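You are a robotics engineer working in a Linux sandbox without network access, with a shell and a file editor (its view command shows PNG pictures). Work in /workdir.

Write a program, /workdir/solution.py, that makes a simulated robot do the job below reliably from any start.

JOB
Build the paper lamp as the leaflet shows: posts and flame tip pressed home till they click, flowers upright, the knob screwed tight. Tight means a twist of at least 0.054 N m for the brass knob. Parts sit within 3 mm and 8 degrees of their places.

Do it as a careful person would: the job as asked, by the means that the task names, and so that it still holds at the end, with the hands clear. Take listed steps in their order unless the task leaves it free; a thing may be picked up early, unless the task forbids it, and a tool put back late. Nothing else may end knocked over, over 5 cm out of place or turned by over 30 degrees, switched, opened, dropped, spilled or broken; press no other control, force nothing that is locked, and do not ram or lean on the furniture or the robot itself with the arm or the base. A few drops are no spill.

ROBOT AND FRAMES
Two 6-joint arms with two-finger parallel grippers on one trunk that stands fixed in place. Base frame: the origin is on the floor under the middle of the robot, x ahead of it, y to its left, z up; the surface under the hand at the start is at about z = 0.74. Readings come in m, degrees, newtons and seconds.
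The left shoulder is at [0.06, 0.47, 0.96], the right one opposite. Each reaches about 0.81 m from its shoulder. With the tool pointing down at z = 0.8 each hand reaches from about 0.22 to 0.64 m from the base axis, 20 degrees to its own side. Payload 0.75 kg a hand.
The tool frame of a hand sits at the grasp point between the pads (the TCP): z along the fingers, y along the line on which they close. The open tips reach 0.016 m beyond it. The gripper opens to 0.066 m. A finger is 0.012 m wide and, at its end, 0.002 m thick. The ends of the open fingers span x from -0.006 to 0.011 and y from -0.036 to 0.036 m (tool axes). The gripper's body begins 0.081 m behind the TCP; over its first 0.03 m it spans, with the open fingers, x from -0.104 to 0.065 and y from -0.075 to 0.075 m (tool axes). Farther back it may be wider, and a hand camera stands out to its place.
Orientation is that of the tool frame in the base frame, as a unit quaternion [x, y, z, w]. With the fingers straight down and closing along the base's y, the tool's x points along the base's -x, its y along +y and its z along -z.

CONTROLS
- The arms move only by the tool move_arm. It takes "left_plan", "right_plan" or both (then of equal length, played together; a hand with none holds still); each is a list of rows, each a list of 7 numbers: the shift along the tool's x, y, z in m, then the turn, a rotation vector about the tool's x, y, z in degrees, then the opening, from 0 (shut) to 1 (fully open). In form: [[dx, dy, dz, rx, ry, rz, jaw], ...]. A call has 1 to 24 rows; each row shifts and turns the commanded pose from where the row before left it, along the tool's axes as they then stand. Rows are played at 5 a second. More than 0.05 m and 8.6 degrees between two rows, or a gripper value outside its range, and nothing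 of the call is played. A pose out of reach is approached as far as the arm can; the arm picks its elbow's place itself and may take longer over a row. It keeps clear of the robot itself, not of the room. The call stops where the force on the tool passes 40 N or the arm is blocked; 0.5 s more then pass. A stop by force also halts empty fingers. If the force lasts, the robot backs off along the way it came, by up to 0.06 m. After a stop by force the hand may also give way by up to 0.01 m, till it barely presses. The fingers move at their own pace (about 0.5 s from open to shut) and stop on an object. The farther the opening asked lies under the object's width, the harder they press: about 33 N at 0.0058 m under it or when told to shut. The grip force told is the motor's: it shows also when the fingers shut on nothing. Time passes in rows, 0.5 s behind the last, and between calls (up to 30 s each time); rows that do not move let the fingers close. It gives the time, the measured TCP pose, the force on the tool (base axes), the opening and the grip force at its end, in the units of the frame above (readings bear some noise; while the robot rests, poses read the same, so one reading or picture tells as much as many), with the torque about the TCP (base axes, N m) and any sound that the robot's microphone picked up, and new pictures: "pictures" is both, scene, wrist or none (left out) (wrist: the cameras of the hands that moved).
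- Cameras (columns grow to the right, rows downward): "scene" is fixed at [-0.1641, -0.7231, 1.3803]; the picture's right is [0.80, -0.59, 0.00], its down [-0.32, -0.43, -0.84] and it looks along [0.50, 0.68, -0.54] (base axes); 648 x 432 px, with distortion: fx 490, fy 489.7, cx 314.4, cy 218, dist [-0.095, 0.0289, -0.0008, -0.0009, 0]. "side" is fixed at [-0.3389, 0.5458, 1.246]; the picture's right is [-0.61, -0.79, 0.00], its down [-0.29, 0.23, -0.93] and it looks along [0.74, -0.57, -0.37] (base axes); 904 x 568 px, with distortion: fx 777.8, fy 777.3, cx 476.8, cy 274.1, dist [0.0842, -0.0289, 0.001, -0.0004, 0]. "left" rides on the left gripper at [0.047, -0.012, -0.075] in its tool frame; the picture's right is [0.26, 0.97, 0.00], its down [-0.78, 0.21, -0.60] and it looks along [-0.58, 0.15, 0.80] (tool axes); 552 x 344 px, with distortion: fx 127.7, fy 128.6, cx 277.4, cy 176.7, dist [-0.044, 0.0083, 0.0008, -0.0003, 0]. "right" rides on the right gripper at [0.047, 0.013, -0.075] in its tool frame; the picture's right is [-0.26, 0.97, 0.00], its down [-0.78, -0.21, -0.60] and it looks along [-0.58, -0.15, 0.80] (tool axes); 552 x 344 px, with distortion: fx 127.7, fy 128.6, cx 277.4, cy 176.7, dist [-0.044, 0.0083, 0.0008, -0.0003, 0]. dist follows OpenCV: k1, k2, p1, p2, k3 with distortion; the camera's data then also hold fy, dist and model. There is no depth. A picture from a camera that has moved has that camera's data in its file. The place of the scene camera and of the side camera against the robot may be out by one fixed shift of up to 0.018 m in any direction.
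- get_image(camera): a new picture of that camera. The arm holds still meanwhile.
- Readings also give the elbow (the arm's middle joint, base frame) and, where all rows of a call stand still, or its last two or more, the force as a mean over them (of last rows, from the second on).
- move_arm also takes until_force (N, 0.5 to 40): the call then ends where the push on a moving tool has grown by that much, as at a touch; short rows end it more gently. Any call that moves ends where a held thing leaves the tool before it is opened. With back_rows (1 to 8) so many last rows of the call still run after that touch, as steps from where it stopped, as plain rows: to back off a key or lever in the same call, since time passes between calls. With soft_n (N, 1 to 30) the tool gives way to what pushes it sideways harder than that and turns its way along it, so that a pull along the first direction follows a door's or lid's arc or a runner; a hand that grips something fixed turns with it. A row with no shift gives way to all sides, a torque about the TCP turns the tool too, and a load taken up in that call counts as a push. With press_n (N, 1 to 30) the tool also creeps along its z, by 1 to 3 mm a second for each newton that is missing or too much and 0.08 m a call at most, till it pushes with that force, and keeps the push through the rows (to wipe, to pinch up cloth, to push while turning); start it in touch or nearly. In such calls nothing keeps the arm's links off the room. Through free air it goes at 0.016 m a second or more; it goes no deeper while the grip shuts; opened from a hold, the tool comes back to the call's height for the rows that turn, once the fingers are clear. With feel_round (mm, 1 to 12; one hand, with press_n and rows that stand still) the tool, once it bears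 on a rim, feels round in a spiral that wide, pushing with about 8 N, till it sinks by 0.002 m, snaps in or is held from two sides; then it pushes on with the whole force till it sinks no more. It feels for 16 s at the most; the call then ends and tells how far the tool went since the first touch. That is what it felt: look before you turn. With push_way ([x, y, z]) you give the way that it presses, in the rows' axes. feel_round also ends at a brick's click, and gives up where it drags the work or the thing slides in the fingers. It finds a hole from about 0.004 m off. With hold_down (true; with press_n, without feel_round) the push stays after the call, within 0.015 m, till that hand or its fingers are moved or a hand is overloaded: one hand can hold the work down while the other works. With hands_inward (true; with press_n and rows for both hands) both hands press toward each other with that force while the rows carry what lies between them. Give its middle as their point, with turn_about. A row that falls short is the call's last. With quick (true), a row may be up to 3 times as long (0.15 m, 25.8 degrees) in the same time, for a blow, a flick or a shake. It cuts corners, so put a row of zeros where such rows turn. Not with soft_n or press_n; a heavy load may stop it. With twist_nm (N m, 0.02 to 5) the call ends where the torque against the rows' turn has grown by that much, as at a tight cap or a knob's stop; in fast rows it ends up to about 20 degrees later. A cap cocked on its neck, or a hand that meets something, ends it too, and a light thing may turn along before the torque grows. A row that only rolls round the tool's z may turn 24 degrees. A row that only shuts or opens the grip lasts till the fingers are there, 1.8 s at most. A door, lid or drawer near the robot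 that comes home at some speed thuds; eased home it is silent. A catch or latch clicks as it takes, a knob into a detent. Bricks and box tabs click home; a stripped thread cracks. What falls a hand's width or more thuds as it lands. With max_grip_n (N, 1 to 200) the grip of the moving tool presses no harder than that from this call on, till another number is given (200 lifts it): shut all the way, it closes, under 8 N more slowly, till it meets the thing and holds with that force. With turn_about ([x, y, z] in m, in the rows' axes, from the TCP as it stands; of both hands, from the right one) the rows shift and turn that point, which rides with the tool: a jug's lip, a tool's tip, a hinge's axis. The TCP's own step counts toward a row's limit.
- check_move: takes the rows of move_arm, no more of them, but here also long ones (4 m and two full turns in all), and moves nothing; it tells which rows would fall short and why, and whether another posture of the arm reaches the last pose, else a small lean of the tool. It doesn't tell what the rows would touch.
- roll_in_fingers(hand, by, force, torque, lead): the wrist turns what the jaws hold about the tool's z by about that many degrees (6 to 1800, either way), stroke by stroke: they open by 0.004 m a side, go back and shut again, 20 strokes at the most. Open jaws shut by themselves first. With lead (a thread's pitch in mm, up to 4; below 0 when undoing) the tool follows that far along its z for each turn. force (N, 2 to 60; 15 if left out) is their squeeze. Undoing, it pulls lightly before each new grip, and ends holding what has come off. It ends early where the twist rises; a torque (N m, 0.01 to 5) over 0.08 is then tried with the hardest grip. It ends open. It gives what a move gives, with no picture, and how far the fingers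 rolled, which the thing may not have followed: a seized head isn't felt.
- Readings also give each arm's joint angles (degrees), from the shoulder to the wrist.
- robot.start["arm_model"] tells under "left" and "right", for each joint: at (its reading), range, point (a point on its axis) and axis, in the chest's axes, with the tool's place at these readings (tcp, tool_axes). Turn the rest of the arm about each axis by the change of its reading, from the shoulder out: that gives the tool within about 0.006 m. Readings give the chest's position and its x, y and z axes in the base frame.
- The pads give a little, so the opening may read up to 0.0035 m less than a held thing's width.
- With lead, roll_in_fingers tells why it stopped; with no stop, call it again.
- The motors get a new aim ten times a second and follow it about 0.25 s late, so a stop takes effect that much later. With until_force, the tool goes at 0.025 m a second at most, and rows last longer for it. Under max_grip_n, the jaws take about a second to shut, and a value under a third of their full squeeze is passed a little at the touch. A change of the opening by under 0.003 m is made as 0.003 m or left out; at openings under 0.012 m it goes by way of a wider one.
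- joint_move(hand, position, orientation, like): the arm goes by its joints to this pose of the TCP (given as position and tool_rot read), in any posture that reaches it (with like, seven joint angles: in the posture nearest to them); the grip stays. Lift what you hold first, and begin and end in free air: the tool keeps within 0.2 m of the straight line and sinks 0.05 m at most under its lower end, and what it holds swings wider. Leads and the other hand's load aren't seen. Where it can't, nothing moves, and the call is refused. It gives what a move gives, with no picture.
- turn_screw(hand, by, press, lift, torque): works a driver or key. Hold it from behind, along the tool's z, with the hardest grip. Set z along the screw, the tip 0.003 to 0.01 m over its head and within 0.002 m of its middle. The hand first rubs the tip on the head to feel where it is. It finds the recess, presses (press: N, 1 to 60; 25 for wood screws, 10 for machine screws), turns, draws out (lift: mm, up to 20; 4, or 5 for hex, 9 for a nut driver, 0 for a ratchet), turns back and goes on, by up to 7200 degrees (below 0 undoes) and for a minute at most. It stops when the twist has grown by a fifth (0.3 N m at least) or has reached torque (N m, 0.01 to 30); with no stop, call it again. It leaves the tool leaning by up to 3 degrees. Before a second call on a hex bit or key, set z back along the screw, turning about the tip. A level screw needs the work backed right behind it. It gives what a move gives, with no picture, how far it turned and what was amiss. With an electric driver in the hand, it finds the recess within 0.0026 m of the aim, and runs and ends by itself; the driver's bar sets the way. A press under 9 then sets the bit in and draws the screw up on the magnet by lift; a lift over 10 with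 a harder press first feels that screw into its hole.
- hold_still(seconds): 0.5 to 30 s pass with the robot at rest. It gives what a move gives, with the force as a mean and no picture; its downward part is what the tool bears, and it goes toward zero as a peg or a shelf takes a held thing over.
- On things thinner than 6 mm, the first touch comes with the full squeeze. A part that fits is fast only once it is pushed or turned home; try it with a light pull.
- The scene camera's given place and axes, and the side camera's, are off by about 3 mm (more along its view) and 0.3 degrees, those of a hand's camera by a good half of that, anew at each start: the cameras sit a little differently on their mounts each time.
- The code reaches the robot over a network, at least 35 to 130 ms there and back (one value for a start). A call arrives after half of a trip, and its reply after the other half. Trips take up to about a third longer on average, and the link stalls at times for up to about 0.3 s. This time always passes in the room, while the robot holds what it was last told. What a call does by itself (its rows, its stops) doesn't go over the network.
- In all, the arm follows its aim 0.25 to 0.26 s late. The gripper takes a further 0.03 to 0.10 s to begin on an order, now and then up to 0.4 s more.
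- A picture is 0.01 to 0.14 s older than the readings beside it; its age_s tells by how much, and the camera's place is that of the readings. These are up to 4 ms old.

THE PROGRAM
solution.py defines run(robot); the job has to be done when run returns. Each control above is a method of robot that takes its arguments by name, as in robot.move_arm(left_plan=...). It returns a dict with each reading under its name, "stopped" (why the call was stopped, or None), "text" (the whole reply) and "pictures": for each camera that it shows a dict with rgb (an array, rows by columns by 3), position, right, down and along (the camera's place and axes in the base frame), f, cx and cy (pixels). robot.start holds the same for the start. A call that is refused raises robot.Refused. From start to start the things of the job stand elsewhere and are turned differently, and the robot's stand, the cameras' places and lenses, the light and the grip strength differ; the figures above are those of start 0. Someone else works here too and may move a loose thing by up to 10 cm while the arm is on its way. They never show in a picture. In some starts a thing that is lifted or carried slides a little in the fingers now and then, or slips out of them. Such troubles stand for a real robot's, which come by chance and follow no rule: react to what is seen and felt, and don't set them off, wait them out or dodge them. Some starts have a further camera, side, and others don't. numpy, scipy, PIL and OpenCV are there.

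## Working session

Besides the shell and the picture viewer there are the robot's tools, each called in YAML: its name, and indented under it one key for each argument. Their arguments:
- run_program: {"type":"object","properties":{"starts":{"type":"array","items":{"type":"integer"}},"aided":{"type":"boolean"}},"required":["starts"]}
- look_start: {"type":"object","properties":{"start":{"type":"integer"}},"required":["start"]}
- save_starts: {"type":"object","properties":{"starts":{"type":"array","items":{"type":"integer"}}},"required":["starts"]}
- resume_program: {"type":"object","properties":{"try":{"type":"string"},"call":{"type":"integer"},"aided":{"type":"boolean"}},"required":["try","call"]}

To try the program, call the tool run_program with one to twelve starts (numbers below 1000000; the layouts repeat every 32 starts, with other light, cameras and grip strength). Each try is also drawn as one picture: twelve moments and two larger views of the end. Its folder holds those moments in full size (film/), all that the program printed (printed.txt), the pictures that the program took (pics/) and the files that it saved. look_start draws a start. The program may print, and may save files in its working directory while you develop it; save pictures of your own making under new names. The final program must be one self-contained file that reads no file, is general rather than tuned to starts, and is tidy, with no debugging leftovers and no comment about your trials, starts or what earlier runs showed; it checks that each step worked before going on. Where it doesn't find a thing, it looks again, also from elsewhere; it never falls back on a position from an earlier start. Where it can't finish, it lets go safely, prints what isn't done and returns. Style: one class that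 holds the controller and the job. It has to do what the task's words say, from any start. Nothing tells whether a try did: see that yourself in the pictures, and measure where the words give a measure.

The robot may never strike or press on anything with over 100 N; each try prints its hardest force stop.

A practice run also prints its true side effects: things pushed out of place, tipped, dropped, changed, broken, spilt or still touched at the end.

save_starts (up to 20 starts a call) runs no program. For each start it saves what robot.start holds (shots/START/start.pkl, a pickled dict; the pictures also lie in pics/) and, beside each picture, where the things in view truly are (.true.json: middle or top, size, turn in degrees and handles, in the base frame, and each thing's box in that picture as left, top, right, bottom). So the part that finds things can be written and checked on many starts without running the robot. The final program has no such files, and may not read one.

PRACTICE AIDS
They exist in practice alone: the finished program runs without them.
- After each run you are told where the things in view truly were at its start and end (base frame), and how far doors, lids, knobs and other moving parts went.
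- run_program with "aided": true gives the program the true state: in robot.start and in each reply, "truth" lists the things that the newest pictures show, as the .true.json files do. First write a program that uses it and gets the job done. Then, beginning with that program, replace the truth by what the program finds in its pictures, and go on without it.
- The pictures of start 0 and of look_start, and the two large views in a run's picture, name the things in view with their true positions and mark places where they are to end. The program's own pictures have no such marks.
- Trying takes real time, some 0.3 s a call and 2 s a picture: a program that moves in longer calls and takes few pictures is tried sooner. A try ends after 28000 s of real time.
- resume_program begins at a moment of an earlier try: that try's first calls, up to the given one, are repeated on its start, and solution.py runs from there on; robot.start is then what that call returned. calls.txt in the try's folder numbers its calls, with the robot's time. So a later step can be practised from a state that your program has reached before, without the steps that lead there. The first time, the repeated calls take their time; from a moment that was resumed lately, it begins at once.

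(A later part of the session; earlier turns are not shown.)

run_program:
  starts: [2,7,14,15]
  aided: true

```text
start 2: the program ran to its end; ended at 160 s after 150 calls; force stops 0; side effects: none; picture: runs/006_start2/film.png
truly, at the start (base frame, m): battery candle middle [0.345, 0.002, 0.773], turned -124.0 degrees; paper pane middle [0.485, 0.185, 0.815], turned 0.0 degrees; paper pane middle [0.485, 0.233, 0.815], turned 0.0 degrees; paper pane middle [0.485, 0.281, 0.815], turned 0.0 degrees; paper pane middle [0.485, 0.329, 0.815], turned 0.0 degrees; lattice lid middle [0.387, -0.313, 0.758], turned 14.0 degrees; flame tip middle [0.338, 0.067, 0.757], turned -55.0 degrees; grooved post middle [0.345, -0.139, 0.766], turned -144.0 degrees; grooved post middle [0.393, -0.139, 0.766], turned -144.0 degrees; grooved post middle [0.441, -0.139, 0.766], turned -144.0 degrees; grooved post middle [0.489, -0.139, 0.766], turned -144.0 degrees; brass knob middle [0.302, 0.223, 0.751], turned 45.0 degrees; grey craft board middle [0.435, 0.05, 0.758], turned -90.0 degrees; lamp base middle [0.47, 0.05, 0.762], turned -90.0 degrees; calculator plus button middle [0.591, 0.159, 0.756], slid to -0.0 (shut 0.0, open 0.002); calculator equals button middle [0.591, 0.186, 0.756], slid to -0.0 (shut 0.0, open 0.002)
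truly, at the end (base frame, m): battery candle middle [0.345, 0.002, 0.773], turned -124.0 degrees; paper pane middle [0.485, 0.185, 0.815], turned 0.0 degrees; paper pane middle [0.485, 0.233, 0.815], turned 0.0 degrees; paper pane middle [0.485, 0.281, 0.815], turned 0.0 degrees; paper pane middle [0.485, 0.329, 0.815], turned 0.0 degrees; lattice lid middle [0.387, -0.313, 0.758], turned 14.0 degrees; flame tip middle [0.342, 0.069, 0.757], turned 23.0 degrees; grooved post middle [0.345, -0.14, 0.766], turned -143.0 degrees; grooved post middle [0.397, -0.135, 0.766], turned -128.0 degrees; grooved post middle [0.441, -0.14, 0.766], turned -143.0 degrees; grooved post middle [0.489, -0.14, 0.766], turned -143.0 degrees; brass knob middle [0.302, 0.223, 0.751], turned 45.0 degrees; spares drawer middle [0.431, -0.654, 1.024], slid to 0.0 (shut 0.0, open 0.095); washers drawer middle [0.431, -0.654, 1.083], slid to 0.0 (shut 0.0, open 0.095); cells drawer middle [0.431, -0.654, 1.142], slid to -0.0 (shut 0.0, open 0.095); folded glasses middle [0.424, -0.532, 0.761], turned 15.0 degrees
truly, parts that move: calculator plus button slides from 0 (shut) to 2 (open) mm: -0 at the start, -0 to -0 on the way, -0 at the end; calculator equals button slides from 0 (shut) to 2 (open) mm: -0 at the start, -0 to -0 on the way, -0 at the end; calculator clear button slides from 0 (shut) to 2 (open) mm: -0 at the start, -0 to -0 on the way, -0 at the end; spares drawer slides from 0 (shut) to 95 (open) mm: 0 at the start, 0 to 0 on the way, 0 at the end; washers drawer slides from 0 (shut) to 95 (open) mm: 0 at the start, 0 to 0 on the way, 0 at the end; cells drawer slides from 0 (shut) to 95 (open) mm: -0 at the start, -0 to -0 on the way, -0 at the end; wind-up radio crank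 turns from 0 (shut) to 360 (open) degrees: -0 at the start, -0 to -0 on the way, -0 at the end; wind-up radio mode switch slides from 0 (shut) to 16 (open) mm: 0 at the start, 0 to 0 on the way, 0 at the end
  0.04 -0.04 -0.02 -0.03  0.04]
0.016 0.016 0.1
   look right 2095 0.81 [-0.00 -0.09  0.13 -0.01  0.06 -0.00]
0.0 0.0 19.4
   look right 2090 0.82 [-0.02  0.05  0.04 -0.03 -0.08 -0.00]
0.066 0.0659 0.0
   look right 2209 0.82 [-0.10  0.03 -0.12 -0.01 -0.03  0.01]
[-0.08 -0.04  0.20  0.43 -0.00 -2.06] [ 1.77  3.87 -3.06] [-0.37 -0.13 -0.52] [ 1.94  0.21  0.22]
left (-0.1, 0.36, 0.92) 1.02 0.37 | 1.25 0.38 | 1.22 0.38 | 1.72 0.31 [-0.14 -0.61 -0.76 -0.72 -0.01  0.04] [ 0.22  0.38  0.28  0.06  0.33  0.55]
   look left 2474 0.94 [ 1.65  2.86 -2.45  2.19 -0.29 -2.95]
left (-0.11, 0.36, 0.84) 3.97 0.79 | 2.47 0.59 | 1.27 0.30 | 1.20 0.34 [-0.27 -0.68 -0.76 -1.10 -0.11  0.28] [ 0.22  0.38  0.39  0.06  0.33  0.87]
   look left 1653 0.92 [ 0.83 -1.17 -0.95 -0.12 -0.11  0.16]
left (-0.11, 0.2, 0.84) 1.27 0.74 | 1.82 0.78 | 1.10 0.24 | 1.49 0.64 [-0.24 -0.77 -0.76 -0.62 -0.01  0.23] [ 0.12  0.30  0.34 -0.23  0.09  0.84]
   look left 2025 0.93 [ 0.35  0.42 -1.72 -0.65 -0.14  0.09]
left (-0.1, 0.1, 0.85) 2.49 0.26 | 1.88 0.48 | 0.87 0.50 | 0.83 0.47 [-0.23 -0.89 -0.52 -0.47 -0.15  0.15] [ 0.31  0.36  0.45  0.22 -0.13  0.47]
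   look left 2141 0.94 [ 1.38 -0.03  0.58 -0.10  0.29  0.04]
left (-0.06, 0.0, 0.85) 2.72 0.56 | 2.15 0.19 | 1.49 0.34 | 0.36 0.20 [-0.05 -1.09 -0.36 -0.23 -0.13 -0.01] [ 0.10  0.36  0.34  0.32 -0.05  0.25]
   look left 1455 0.81 [ 0.09 -0.18  0.15 -0.36  0.02 -0.45]
left (-0.03, 0.2, 0.92) 1.33 0.49 | 1.14 0.40 | 1.14 0.40 | 0.43 0.40 [-0.10 -1.04 -0.43 -0.47 -0.13 -0.24] [ 0.13  0.53  0.34  0.08  0.03  0.49]
   look left 2394 0.96 [ 0.24  0.17 -0.31 -0.01  0.18 -0.15]
left (-0.01, 0.16, 0.91) 0.89 0.14 | 1.13 0.28 | 2.02 0.22 | 0.63 0.24 [-0.07 -0.82 -0.59 -0.68 -0.13 -0.34] [ 0.22  0.54  0.15  0.11  0.42  0.65]
   look left 1039 0.97 [ 0.54  0.31 -0.14 -0.01  0.13 -0.06]
left (-0.1, 0.3, 0.88) 0.59 0.34 | 0.79 0.28 | 1.36 0.38 | 1.88 0.63 [-0.07 -0.77 -0.58 -0.65  0.10 -0.10] [ 0.29  0.43  0.12 -0.13  0.41  0.44]
   look left 2745 0.95 [ 0.75 -0.23  0.63  0.02  0.23 -0.06]
0.05 0.0499 0.0
   look left 2711 0.94 [ 0.42 -0.12  0.28  0.03  0.16  0.02]
0.033 0.0331 0.1
   look left 2596 0.93 [ 0.04  0.06  0.00 -0.04 -0.03 -0.01]
0.016 0.016 0.1
   look left 2601 0.94 [ 0.17 -0.02  0.11  0.03  0.09  0.05]
0.0 0.0 19.4
   look left 2542 0.93 [-0.00  0.22 -0.05  0.04 -0.07 -0.03]
0.066 0.0659 0.0
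   look left 2727 0.94 [ 0.37 -0.10  0.17 -0.01  0.18 -0.03]
[ 0.78  0.20 -0.28 -2.04  0.44 -0.95] [-1.20  1.48  3.03] [-0.19 -0.37  0.24] [ 1.00 -0.38  0.60]

start 7: the program ran to its end; ended at 156 s after 151 calls; force stops 0; side effects: none; picture: runs/006_start7/film.png
truly, at the start (base frame, m): battery candle middle [0.363, -0.031, 0.773], turned -81.0 degrees; paper pane middle [0.485, 0.135, 0.815], turned 0.0 degrees; paper pane middle [0.485, 0.183, 0.815], turned 0.0 degrees; paper pane middle [0.485, 0.231, 0.815], turned 0.0 degrees; paper pane middle [0.485, 0.279, 0.815], turned 0.0 degrees; lattice lid middle [0.494, -0.421, 0.758], turned 78.0 degrees; flame tip middle [0.384, 0.212, 0.757], turned 47.0 degrees; grooved post middle [0.345, -0.189, 0.766], turned -147.0 degrees; grooved post middle [0.393, -0.189, 0.766], turned -147.0 degrees; grooved post middle [0.441, -0.189, 0.766], turned -147.0 degrees; grooved post middle [0.489, -0.189, 0.766], turned -147.0 degrees; brass knob middle [0.316, 0.248, 0.759], turned -168.0 degrees; lamp base middle [0.47, 0.0, 0.762], turned -90.0 degrees; grey craft board middle [0.435, 0.0, 0.758], turned -90.0 degrees
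truly, at the end (base frame, m): battery candle middle [0.347, -0.078, 0.773], turned -82.0 degrees; paper pane middle [0.485, 0.135, 0.815], turned 0.0 degrees; paper pane middle [0.485, 0.183, 0.815], turned 0.0 degrees; paper pane middle [0.485, 0.231, 0.815], turned 0.0 degrees; paper pane middle [0.485, 0.279, 0.815], turned 0.0 degrees; lattice lid middle [0.494, -0.421, 0.758], turned 78.0 degrees; flame tip middle [0.387, 0.209, 0.757], turned -31.0 degrees; grooved post middle [0.345, -0.19, 0.766], turned -147.0 degrees; grooved post middle [0.4, -0.188, 0.766], turned -175.0 degrees; grooved post middle [0.441, -0.19, 0.766], turned -147.0 degrees; grooved post middle [0.489, -0.19, 0.766], turned -147.0 degrees; brass knob middle [0.316, 0.248, 0.759], turned -168.0 degrees; wind-up radio crank middle [0.504, 0.517, 0.839], turned to -0.0 degrees (shut 0.0, open 360.0); wind-up radio mode switch middle [0.468, 0.524, 0.771], slid to 0.0 (shut 0.0, open 0.016); spares drawer middle [0.431, -0.704, 1.024], slid to 0.0 (shut 0.0, open 0.095); wind-up radio middle [0.5, 0.55, 0.782], turned -84.0 degrees
truly, parts that move: wind-up radio crank turns from 0 (shut) to 360 (open) degrees: -0 at the start, -0 to -0 on the way, -0 at the end; wind-up radio mode switch slides from 0 (shut) to 16 (open) mm: 0 at the start, 0 to 0 on the way, 0 at the end; right pencil drawer slides from 0 (shut) to 300 (open) mm: 0 at the start, 0 to 0 on the way, 0 at the end; calculator plus button slides from 0 (shut) to 2 (open) mm: -0 at the start, -0 to -0 on the way, -0 at the end; spares drawer slides from 0 (shut) to 95 (open) mm: 0 at the start, 0 to 0 on the way, 0 at the end; left pencil drawer slides from 0 (shut) to 300 (open) mm: 0 at the start, 0 to 0 on the way, 0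 at the end; calculator clear button slides from 0 (shut) to 2 (open) mm: -0 at the start, -0 to -0 on the way, -0 at the end; calculator zero button slides from 0 (shut) to 2 (open) mm: -0 at the start, -0 to -0 on the way, -0 at the end
.12  0.05 -0.06  0.00 -0.07  0.02]
0.016 0.016 0.1
   look right 2836 0.80 [-0.26 -0.05 -0.03 -0.00 -0.09  0.03]
0.0 0.0 25.7
   look right 2827 0.79 [-0.21 -0.00 -0.01 -0.02 -0.07  0.02]
0.066 0.0659 0.0
   look right 2946 0.81 [ 0.00  0.08 -0.01 -0.01 -0.01 -0.01]
[ 0.84  0.08 -0.03 -2.25  0.82 -0.33] [-0.77  2.45 -0.14] [-0.14 -0.07 -0.08] [ 3.76  1.43 -0.93]
left (-0.1, 0.36, 0.92) 1.33 0.48 | 1.86 0.63 | 1.44 0.22 | 0.22 0.53 [-0.22 -0.79 -0.54 -0.71 -0.18  0.04] [ 0.22  0.27  0.40  0.30  0.07  0.57]
   look left 2377 0.94 [ 3.04  1.68  1.75 -0.83  1.00  0.04]
left (-0.11, 0.36, 0.84) 3.00 0.35 | 2.35 0.34 | 0.74 0.38 | 1.29 0.34 [-0.32 -0.85 -0.52 -1.10 -0.19  0.04] [ 0.21  0.35  0.40  0.30  0.07  0.96]
   look left 1515 0.94 [ 0.51 -1.13 -0.36  0.00 -0.16  0.13]
left (-0.11, 0.2, 0.84) 2.78 0.65 | 2.60 0.27 | 1.77 0.47 | 2.92 0.32 [-0.08 -0.89 -0.28 -0.67 -0.49  0.27] [ 0.24  0.38  0.64 -0.18 -0.17  0.73]
   look left 1957 0.93 [-0.71  1.73 -1.79 -0.50 -0.07  0.00]
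left (-0.1, 0.1, 0.85) 1.29 0.11 | 0.71 0.07 | 0.32 0.21 | 1.01 0.13 [-0.07 -0.98 -0.24 -0.57 -0.50  0.15] [ 0.14  0.43  0.70 -0.10 -0.34  0.69]
   look left 2050 0.95 [ 0.87  0.39  0.16  0.08 -0.02  0.05]
left (-0.06, 0.0, 0.85) 1.98 0.50 | 2.52 0.34 | 0.83 0.51 | 1.31 0.35 [-0.09 -0.99 -0.42 -0.73 -0.39  0.10] [ 0.14  0.50  0.74 -0.33  0.13  0.93]
   look left 1633 0.80 [ 0.94  0.23  0.28 -0.02 -0.20 -0.14]
left (-0.03, 0.2, 0.92) 0.94 0.15 | 1.15 0.70 | 2.06 0.24 | 1.87 0.31 [-0.17 -1.11 -0.17 -0.60 -0.37  0.04] [ 0.10  0.37  0.62 -0.41  0.01  0.69]
   look left 2279 0.96 [ 0.09  0.04  0.25 -0.04  0.06 -0.00]
left (-0.01, 0.16, 0.91) 1.27 0.64 | 1.77 0.57 | 0.65 0.33 | 1.66 0.40 [-0.05 -1.11 -0.16 -0.63 -0.14  0.30] [ 0.07  0.37  0.55 -0.56  0.20  0.46]
   look left 1012 0.95 [ 0.42  0.13  0.08 -0.08 -0.16 -0.09]
left (-0.1, 0.3, 0.88) 1.88 0.22 | 1.03 0.14 | 0.51 0.16 | 0.51 0.38 [-0.20 -1.11 -0.43 -0.60 -0.13  0.25] [ 0.07  0.41  0.55 -0.54  0.16  0.35]
   look left 2707 0.94 [ 0.87 -0.18  0.61  0.03  0.28 -0.03]
0.05 0.05 0.1
   look left 2706 0.93 [ 0.31 -0.08  0.23  0.01  0.08  0.01]
0.033 0.033 0.0
   look left 2607 0.93 [ 0.20 -0.01  0.08  0.01  0.07 -0.01]
0.016 0.016 0.0
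   look left 2536 0.92 [ 0.15  0.03 -0.00 -0.01  0.04 -0.00]
0.0 0.0 26.3
   look left 2472 0.93 [-0.04 -0.06  0.07  0.02 -0.01  0.00]
0.066 0.0658 0.1
   look left 2708 0.94 [ 0.44 -0.08  0.10  0.01  0.11 -0.00]
[-0.44  0.27 -0.45  1.49  0.98 -0.91] [-1.99  0.09  1.07] [-0.14 -0.17  0.23] [ 1.65  2.06  1.13]

start 14: the program ran to its end; ended at 155 s after 151 calls; force stops 0; side effects: none; picture: runs/006_start14/film.png
truly, at the start (base frame, m): battery candle middle [0.31, 0.079, 0.773], turned 41.0 degrees; paper pane middle [0.435, 0.135, 0.815], turned 0.0 degrees; paper pane middle [0.435, 0.183, 0.815], turned 0.0 degrees; paper pane middle [0.435, 0.231, 0.815], turned 0.0 degrees; paper pane middle [0.435, 0.279, 0.815], turned 0.0 degrees; lattice lid middle [0.429, -0.436, 0.758], turned 9.0 degrees; flame tip middle [0.339, 0.252, 0.757], turned -89.0 degrees; grooved post middle [0.295, -0.189, 0.766], turned -149.0 degrees; grooved post middle [0.343, -0.189, 0.766], turned -149.0 degrees; grooved post middle [0.391, -0.189, 0.766], turned -149.0 degrees; grooved post middle [0.439, -0.189, 0.766], turned -149.0 degrees; brass knob middle [0.317, 0.0, 0.759], turned 122.0 degrees; wind-up radio crank middle [0.44, 0.553, 0.839], turned to -0.0 degrees (shut 0.0, open 360.0); lamp base middle [0.42, 0.0, 0.762], turned -90.0 degrees; fifty yen coin middle [0.555, 0.348, 0.745], turned -31.0 degrees; fifty yen coin middle [0.561, 0.312, 0.745], turned 141.0 degrees
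truly, at the end (base frame, m): battery candle middle [0.31, 0.079, 0.773], turned 41.0 degrees; paper pane middle [0.435, 0.135, 0.815], turned 0.0 degrees; paper pane middle [0.435, 0.183, 0.815], turned 0.0 degrees; paper pane middle [0.435, 0.231, 0.815], turned 0.0 degrees; paper pane middle [0.435, 0.279, 0.815], turned 0.0 degrees; lattice lid middle [0.429, -0.436, 0.758], turned 9.0 degrees; flame tip middle [0.343, 0.252, 0.757], turned -11.0 degrees; grooved post middle [0.295, -0.189, 0.766], turned -149.0 degrees; grooved post middle [0.349, -0.188, 0.766], turned -177.0 degrees; grooved post middle [0.391, -0.189, 0.766], turned -149.0 degrees; grooved post middle [0.439, -0.189, 0.766], turned -149.0 degrees; brass knob middle [0.317, 0.0, 0.759], turned 122.0 degrees; wind-up radio crank middle [0.44, 0.553, 0.839], turned to -0.0 degrees (shut 0.0, open 360.0); bunch of keys middle [0.308, 0.561, 0.743], turned 7.0 degrees; spares drawer middle [0.381, -0.704, 1.024], slid to 0.0 (shut 0.0, open 0.095); washers drawer middle [0.381, -0.704, 1.083], slid to 0.0 (shut 0.0, open 0.095)
truly, parts that move: wind-up radio crank turns from 0 (shut) to 360 (open) degrees: -0 at the start, -0 to -0 on the way, -0 at the end; calculator plus button slides from 0 (shut) to 2 (open) mm: -0 at the start, -0 to -0 on the way, -0 at the end; spares drawer slides from 0 (shut) to 95 (open) mm: 0 at the start, 0 to 0 on the way, 0 at the end; washers drawer slides from 0 (shut) to 95 (open) mm: 0 at the start, 0 to 0 on the way, 0 at the end; wind-up radio mode switch slides from 0 (shut) to 16 (open) mm: 0 at the start, 0 to 0 on the way, 0 at the end; calculator clear button slides from 0 (shut) to 2 (open) mm: -0 at the start, -0 to -0 on the way, -0 at the end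; calculator zero button slides from 0 (shut) to 2 (open) mm: -0 at the start, -0 to -0 on the way, -0 at the end; calculator equals button slides from 0 (shut) to 2 (open) mm: -0 at the start, -0 to -0 on the way, -0 at the end
2  0.03 -0.09 -0.04 -0.13  0.01]
0.016 0.0159 0.1
   look right 2777 0.85 [-0.35 -0.00 -0.09 -0.04 -0.12  0.06]
0.0 0.0 19.7
   look right 2758 0.87 [-0.38 -0.00 -0.04  0.01 -0.14  0.00]
0.066 0.0659 0.1
   look right 2913 0.87 [-0.32  0.08 -0.24 -0.01 -0.06 -0.03]
[ 0.23  0.14  0.08 -0.90 -1.10 -1.07] [-1.06  2.59  0.20] [-0.11 -0.07 -0.27] [-2.77  1.05  0.24]
left (-0.1, 0.36, 0.92) 1.23 0.30 | 0.48 0.31 | 0.85 0.25 | 0.93 0.13 [-0.17 -0.64 -0.57 -0.21 -0.25 -0.25] [ 0.18  0.46  0.21  0.22  0.46  0.39]
   look left 2185 0.88 [ 4.26 -1.15  1.16  0.55  0.08  1.98]
left (-0.11, 0.36, 0.84) 2.63 0.56 | 0.72 0.39 | 2.02 0.38 | 2.09 0.65 [-0.10 -0.56 -0.57  0.03 -0.02 -0.03] [ 0.09  0.43  0.41  0.05  0.42  0.29]
   look left 1536 0.87 [ 0.26 -2.74 -0.03  0.14  0.23  0.01]
left (-0.11, 0.2, 0.84) 3.67 0.67 | 2.51 0.65 | 1.67 0.49 | 0.80 0.46 [-0.19 -0.56 -0.45  0.03 -0.00 -0.81] [ 0.10  0.43  0.46  1.01  0.18  0.29]
   look left 1808 0.82 [-2.66 -0.57 -2.18 -0.53 -0.31  0.14]
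left (-0.1, 0.1, 0.85) 1.11 0.86 | 2.42 0.74 | 3.56 0.66 | 2.54 0.54 [-0.19 -1.19 -0.45  0.03 -0.33 -0.99] [ 0.10  0.43  0.54  1.10  0.18  0.29]
   look left 1699 0.84 [-1.26  0.95  0.66 -0.40  0.32 -0.07]
left (-0.06, 0.0, 0.85) 4.57 0.76 | 2.37 0.36 | 3.34 0.64 | 0.68 0.30 [-0.16 -1.44 -0.28  0.51 -0.70 -0.72] [ 0.29  0.43  0.41  1.10  0.18 -0.17]
   look left 1700 0.74 [-1.08 -0.12  0.47 -0.43  0.18 -0.49]
left (-0.03, 0.2, 0.92) 1.24 0.36 | 0.68 0.22 | 0.24 0.18 | 0.65 0.29 [-0.17 -1.20 -0.27  0.34 -0.68 -0.30] [ 0.29  0.43  0.42  0.89  0.02 -0.27]
   look left 2025 0.89 [-0.48  0.42 -0.22  0.01 -0.02 -0.09]
left (-0.01, 0.16, 0.91) 2.38 0.71 | 1.15 0.45 | 1.88 0.53 | 1.10 0.35 [-0.10 -1.21 -0.27  0.51 -0.44 -0.29] [ 0.25  0.43  0.42  0.86 -0.10 -0.27]
   look left 896 0.88 [ 0.50  0.04  0.13 -0.07  0.09 -0.06]
left (-0.1, 0.3, 0.88) 2.03 0.45 | 3.00 0.75 | 1.44 0.25 | 1.12 0.20 [-0.20 -0.89 -0.28  0.27 -0.44 -0.40] [ 0.17  0.36  0.44  0.69  0.21 -0.22]
   look left 2431 0.87 [ 0.80  0.12  0.68  0.06  0.22 -0.10]
0.05 0.05 0.0
   look left 2422 0.87 [ 0.68 -0.27  0.03  0.11  0.15 -0.00]
0.033 0.0329 0.1
   look left 2334 0.87 [-0.07  0.15  0.09 -0.05  0.04  0.03]
0.016 0.0159 0.1
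   look left 2275 0.85 [ 0.14 -0.11 -0.03  0.04 -0.01 -0.03]
0.0 0.0 20.2
   look left 2209 0.85 [-0.00 -0.00  0.02  0.02 -0.02  0.02]
0.066 0.0659 0.2
   look left 2448 0.87 [ 0.22 -0.01  0.01 -0.05 -0.01  0.02]
[ 0.16  0.16 -0.31 -0.28  0.23  1.78] [-2.55  0.69  0.50] [-0.21 -0.02 -0.44] [ 0.03  0.67  0.39]

start 15: the program ran to its end; ended at 158 s after 151 calls; force stops 0; side effects: none; picture: runs/006_start15/film.png
truly, at the start (base frame, m): battery candle middle [0.316, -0.136, 0.773], turned -136.0 degrees; paper pane middle [0.485, 0.035, 0.815], turned 0.0 degrees; paper pane middle [0.485, 0.083, 0.815], turned 0.0 degrees; paper pane middle [0.485, 0.131, 0.815], turned 0.0 degrees; paper pane middle [0.485, 0.179, 0.815], turned 0.0 degrees; lattice lid middle [0.474, -0.522, 0.758], turned 67.0 degrees; flame tip middle [0.325, -0.026, 0.757], turned -88.0 degrees; grooved post middle [0.345, -0.289, 0.766], turned -149.0 degrees; grooved post middle [0.393, -0.289, 0.766], turned -149.0 degrees; grooved post middle [0.441, -0.289, 0.766], turned -149.0 degrees; grooved post middle [0.489, -0.289, 0.766], turned -149.0 degrees; brass knob middle [0.406, 0.0, 0.759], turned 117.0 degrees; grey craft board middle [0.435, -0.1, 0.758], turned -90.0 degrees; lamp base middle [0.47, -0.1, 0.762], turned -90.0 degrees; calculator zero button middle [0.591, 0.064, 0.756], slid to -0.0 (shut 0.0, open 0.002); calculator equals button middle [0.591, 0.037, 0.756], slid to -0.0 (shut 0.0, open 0.002)
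truly, at the end (base frame, m): battery candle middle [0.316, -0.136, 0.773], turned -136.0 degrees; paper pane middle [0.485, 0.035, 0.815], turned 0.0 degrees; paper pane middle [0.485, 0.083, 0.815], turned 0.0 degrees; paper pane middle [0.485, 0.131, 0.815], turned 0.0 degrees; paper pane middle [0.485, 0.179, 0.815], turned 0.0 degrees; lattice lid middle [0.474, -0.522, 0.758], turned 67.0 degrees; flame tip middle [0.329, -0.027, 0.757], turned -10.0 degrees; grooved post middle [0.345, -0.289, 0.766], turned -149.0 degrees; grooved post middle [0.402, -0.288, 0.766], turned -177.0 degrees; grooved post middle [0.446, -0.284, 0.766], turned -176.0 degrees; grooved post middle [0.489, -0.289, 0.766], turned -149.0 degrees; brass knob middle [0.406, 0.0, 0.759], turned 117.0 degrees; wind-up radio crank middle [0.51, 0.445, 0.839], turned to -0.0 degrees (shut 0.0, open 360.0); bunch of keys middle [0.371, 0.481, 0.743], turned 15.0 degrees; wind-up radio middle [0.503, 0.477, 0.782], turned -76.0 degrees; lamp base middle [0.47, -0.1, 0.762], turned -90.0 degrees
truly, parts that move: calculator zero button slides from 0 (shut) to 2 (open) mm: -0 at the start, -0 to -0 on the way, -0 at the end; calculator equals button slides from 0 (shut) to 2 (open) mm: -0 at the start, -0 to -0 on the way, -0 at the end; right pencil drawer slides from 0 (shut) to 300 (open) mm: 0 at the start, 0 to 0 on the way, 0 at the end; calculator plus button slides from 0 (shut) to 2 (open) mm: -0 at the start, -0 to -0 on the way, -0 at the end; left pencil drawer slides from 0 (shut) to 300 (open) mm: 0 at the start, 0 to 0 on the way, 0 at the end; wind-up radio crank turns from 0 (shut) to 360 (open) degrees: -0 at the start, -0 to -0 on the way, -0 at the end; wind-up radio mode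 switch slides from 0 (shut) to 16 (open) mm: 0 at the start, 0 to 0 on the way, 0 at the end; calculator clear button slides from 0 (shut) to 2 (open) mm: -0 at the start, -0 to -0 on the way, -0 at the end
 0.10 -0.10 -0.03 -0.08 -0.01]
0.016 0.016 0.1
   look right 2444 0.84 [-0.54  0.07 -0.09 -0.01 -0.20 -0.03]
0.0 0.0 20.9
   look right 2430 0.83 [-0.28  0.07  0.00 -0.01 -0.11 -0.02]
0.066 0.0655 0.1
   look right 2498 0.83 [-0.37 -0.14 -0.21 -0.05 -0.15  0.10]
[ 0.54  0.09 -0.01 -1.46  0.41  1.97] [ 2.14  1.51 -0.68] [ 0.08 -0.14  0.49] [ 2.33  1.14 -0.72]
left (-0.1, 0.36, 0.92) 0.93 0.37 | 0.83 0.37 | 0.98 0.28 | 1.44 0.11 [-0.11 -0.64 -0.59 -0.56 -0.24 -0.05] [ 0.20  0.63  0.40  0.06  0.24  0.50]
   look left 2306 0.93 [ 5.47  4.79  2.67  0.69  2.67  0.27]
left (-0.11, 0.36, 0.84) 0.64 0.28 | 2.15 0.49 | 1.21 0.20 | 1.46 0.54 [-0.14 -0.64 -0.59 -0.80 -0.00  0.17] [ 0.03  0.60  0.41 -0.18  0.38  0.51]
   look left 1639 0.92 [ 1.60 -0.09 -0.42 -0.05  0.31  0.08]
left (-0.11, 0.2, 0.84) 1.26 0.56 | 0.95 0.49 | 0.90 0.28 | 0.59 0.12 [-0.20 -0.74 -0.59 -0.56 -0.14 -0.23] [ 0.03  0.57  0.42  0.10  0.14  0.34]
   look left 2076 0.88 [-0.79  1.95 -0.19 -0.56 -0.09  0.03]
left (-0.1, 0.1, 0.85) 0.51 0.27 | 0.26 0.19 | 0.89 0.31 | 1.12 0.30 [-0.20 -0.81 -0.59 -0.56 -0.22 -0.41] [ 0.03  0.57  0.56  0.48  0.01  0.34]
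   look left 1885 0.91 [ 0.26 -0.24  1.01 -0.06  0.06  0.05]
left (-0.06, 0.0, 0.85) 2.30 0.72 | 2.63 0.50 | 3.23 0.54 | 5.51 0.84 [-0.20 -1.44 -0.35 -0.34 -0.68 -0.17] [ 0.17  0.57  0.97  0.24  0.01  0.49]
   look left 1455 0.80 [-0.39 -0.38  0.17 -0.35 -0.12 -0.31]
left (-0.03, 0.2, 0.92) 1.68 0.43 | 2.40 0.16 | 2.53 0.35 | 1.22 0.39 [-0.17 -1.18 -0.42 -0.28 -0.68 -0.27] [ 0.09  0.58  0.73 -0.00  0.05  0.24]
   look left 2239 0.94 [ 0.65  0.05  0.08  0.00  0.19 -0.08]
left (-0.01, 0.16, 0.91) 1.81 0.42 | 2.39 0.19 | 0.94 0.37 | 1.36 0.29 [-0.17 -1.31 -0.29 -0.16 -0.44 -0.13] [ 0.09  0.58  0.57  0.07 -0.01 -0.01]
   look left 948 0.93 [ 1.18  0.15  0.49 -0.08  0.24 -0.04]
left (-0.1, 0.3, 0.88) 0.82 0.30 | 1.48 0.34 | 0.86 0.32 | 0.69 0.14 [-0.17 -1.18 -0.29 -0.44 -0.44 -0.13] [ 0.28  0.42  0.44 -0.15  0.14  0.27]
   look left 2642 0.92 [ 1.02  0.05  0.34  0.18  0.20 -0.11]
0.05 0.0501 0.1
   look left 2609 0.92 [ 0.54 -0.11  0.26  0.02  0.12  0.00]
0.033 0.033 0.0
   look left 2585 0.93 [ 0.16 -0.04  0.10  0.02  0.05  0.00]
0.016 0.016 0.0
   look left 2454 0.92 [-0.01 -0.03 -0.03 -0.00 -0.00  0.00]
0.0 0.0 21.3
   look left 2401 0.92 [-0.37  0.02  0.02  0.00 -0.10 -0.00]
0.066 0.0655 0.1
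   look left 2670 0.94 [ 0.92 -0.19  0.19  0.04  0.25 -0.00]
[-0.24 -0.12  0.15  1.07  2.58 -0.35] [-1.36 -0.07  1.64] [-0.04 -0.05  0.09] [ 10.36   2.03   2.03]
```

```bash
cd /workdir && ls -la . src dev runs | head -100
```

```text
.:
total 84
drwxr-xr-x  8 agent agent  4096 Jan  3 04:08 .
drwxr-xr-x 22 root  root   4096 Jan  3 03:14 ..
-rw-r--r--  1 agent agent   415 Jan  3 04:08 build.py
drwxr-xr-x  3 agent agent  4096 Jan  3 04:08 dev
-rw-r--r--  1 agent agent   973 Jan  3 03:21 mont.py
drwxr-xr-x  2 agent agent  4096 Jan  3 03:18 pics
drwxr-xr-x 10 agent agent  4096 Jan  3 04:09 runs
drwxr-xr-x 22 agent agent  4096 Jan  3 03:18 shots
-rw-r--r--  1 agent agent 34243 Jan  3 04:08 solution.py
drwxr-xr-x  2 agent agent  4096 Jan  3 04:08 src
drwxr-xr-x  3 agent agent  4096 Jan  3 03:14 start0
-rw-r--r--  1 agent agent   636 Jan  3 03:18 summ.py

dev:
total 22912
drwxr-xr-x 3 agent agent     4096 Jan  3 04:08 .
drwxr-xr-x 8 agent agent     4096 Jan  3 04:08 ..
drwxr-xr-x 2 agent agent     4096 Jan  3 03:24 __pycache__
-rw-r--r-- 1 agent agent    31491 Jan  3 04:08 core.py
-rw-r--r-- 1 agent agent     2587 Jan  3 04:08 e1.py
-rw-r--r-- 1 agent agent      161 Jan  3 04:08 hooks.py
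-rw-r--r-- 1 agent agent     1960 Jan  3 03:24 kin.py
-rw-r--r-- 1 agent agent     4579 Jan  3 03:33 loc.py
-rw-r--r-- 1 agent agent     1199 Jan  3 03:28 plot.py
-rw-r--r-- 1 agent agent 23342114 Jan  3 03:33 res5.pkl
-rw-r--r-- 1 agent agent      608 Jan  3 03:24 t1.py
-rw-r--r-- 1 agent agent     1221 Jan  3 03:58 t10.py
-rw-r--r-- 1 agent agent     1096 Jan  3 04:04 t11.py
-rw-r--r-- 1 agent agent     1145 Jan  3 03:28 t2.py
-rw-r--r-- 1 agent agent      780 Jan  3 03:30 t3.py
-rw-r--r-- 1 agent agent      640 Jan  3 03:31 t4.py
-rw-r--r-- 1 agent agent     1308 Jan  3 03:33 t5.py
-rw-r--r-- 1 agent agent     1934 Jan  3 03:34 t6.py
-rw-r--r-- 1 agent agent     1926 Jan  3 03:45 t7.py
-rw-r--r-- 1 agent agent     1513 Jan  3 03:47 t8.py
-rw-r--r-- 1 agent agent      569 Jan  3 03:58 t9.py
-rw-r--r-- 1 agent agent     1413 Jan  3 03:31 vis.py

runs:
total 40
drwxr-xr-x 10 agent agent 4096 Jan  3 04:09 .
drwxr-xr-x  8 agent agent 4096 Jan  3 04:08 ..
drwxr-xr-x  3 agent agent 4096 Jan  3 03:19 003_start2
drwxr-xr-x  4 agent agent 4096 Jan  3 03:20 004_start2
drwxr-xr-x  4 agent agent 4096 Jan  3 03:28 005_start14
drwxr-xr-x  4 agent agent 4096 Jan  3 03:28 005_start19
drwxr-xr-x  4 agent agent 4096 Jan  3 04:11 006_start14
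drwxr-xr-x  4 agent agent 4096 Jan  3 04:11 006_start15
drwxr-xr-x  4 agent agent 4096 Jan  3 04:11 006_start2
drwxr-xr-x  4 agent agent 4096 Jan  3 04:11 006_start7

src:
total 48
drwxr-xr-x 2 agent agent  4096 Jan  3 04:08 .
drwxr-xr-x 8 agent agent  4096 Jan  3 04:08 ..
-rw-r--r-- 1 agent agent  1236 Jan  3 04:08 10_head.py
-rw-r--r-- 1 agent agent  3132 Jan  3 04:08 20_geom.py
-rw-r--r-- 1 agent agent  7266 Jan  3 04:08 30_camera.py
-rw-r--r-- 1 agent agent 10905 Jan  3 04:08 40_shape.py
-rw-r--r-- 1 agent agent  1435 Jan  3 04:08 50_parts.py
-rw-r--r-- 1 agent agent  7517 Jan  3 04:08 60_arm.py
```

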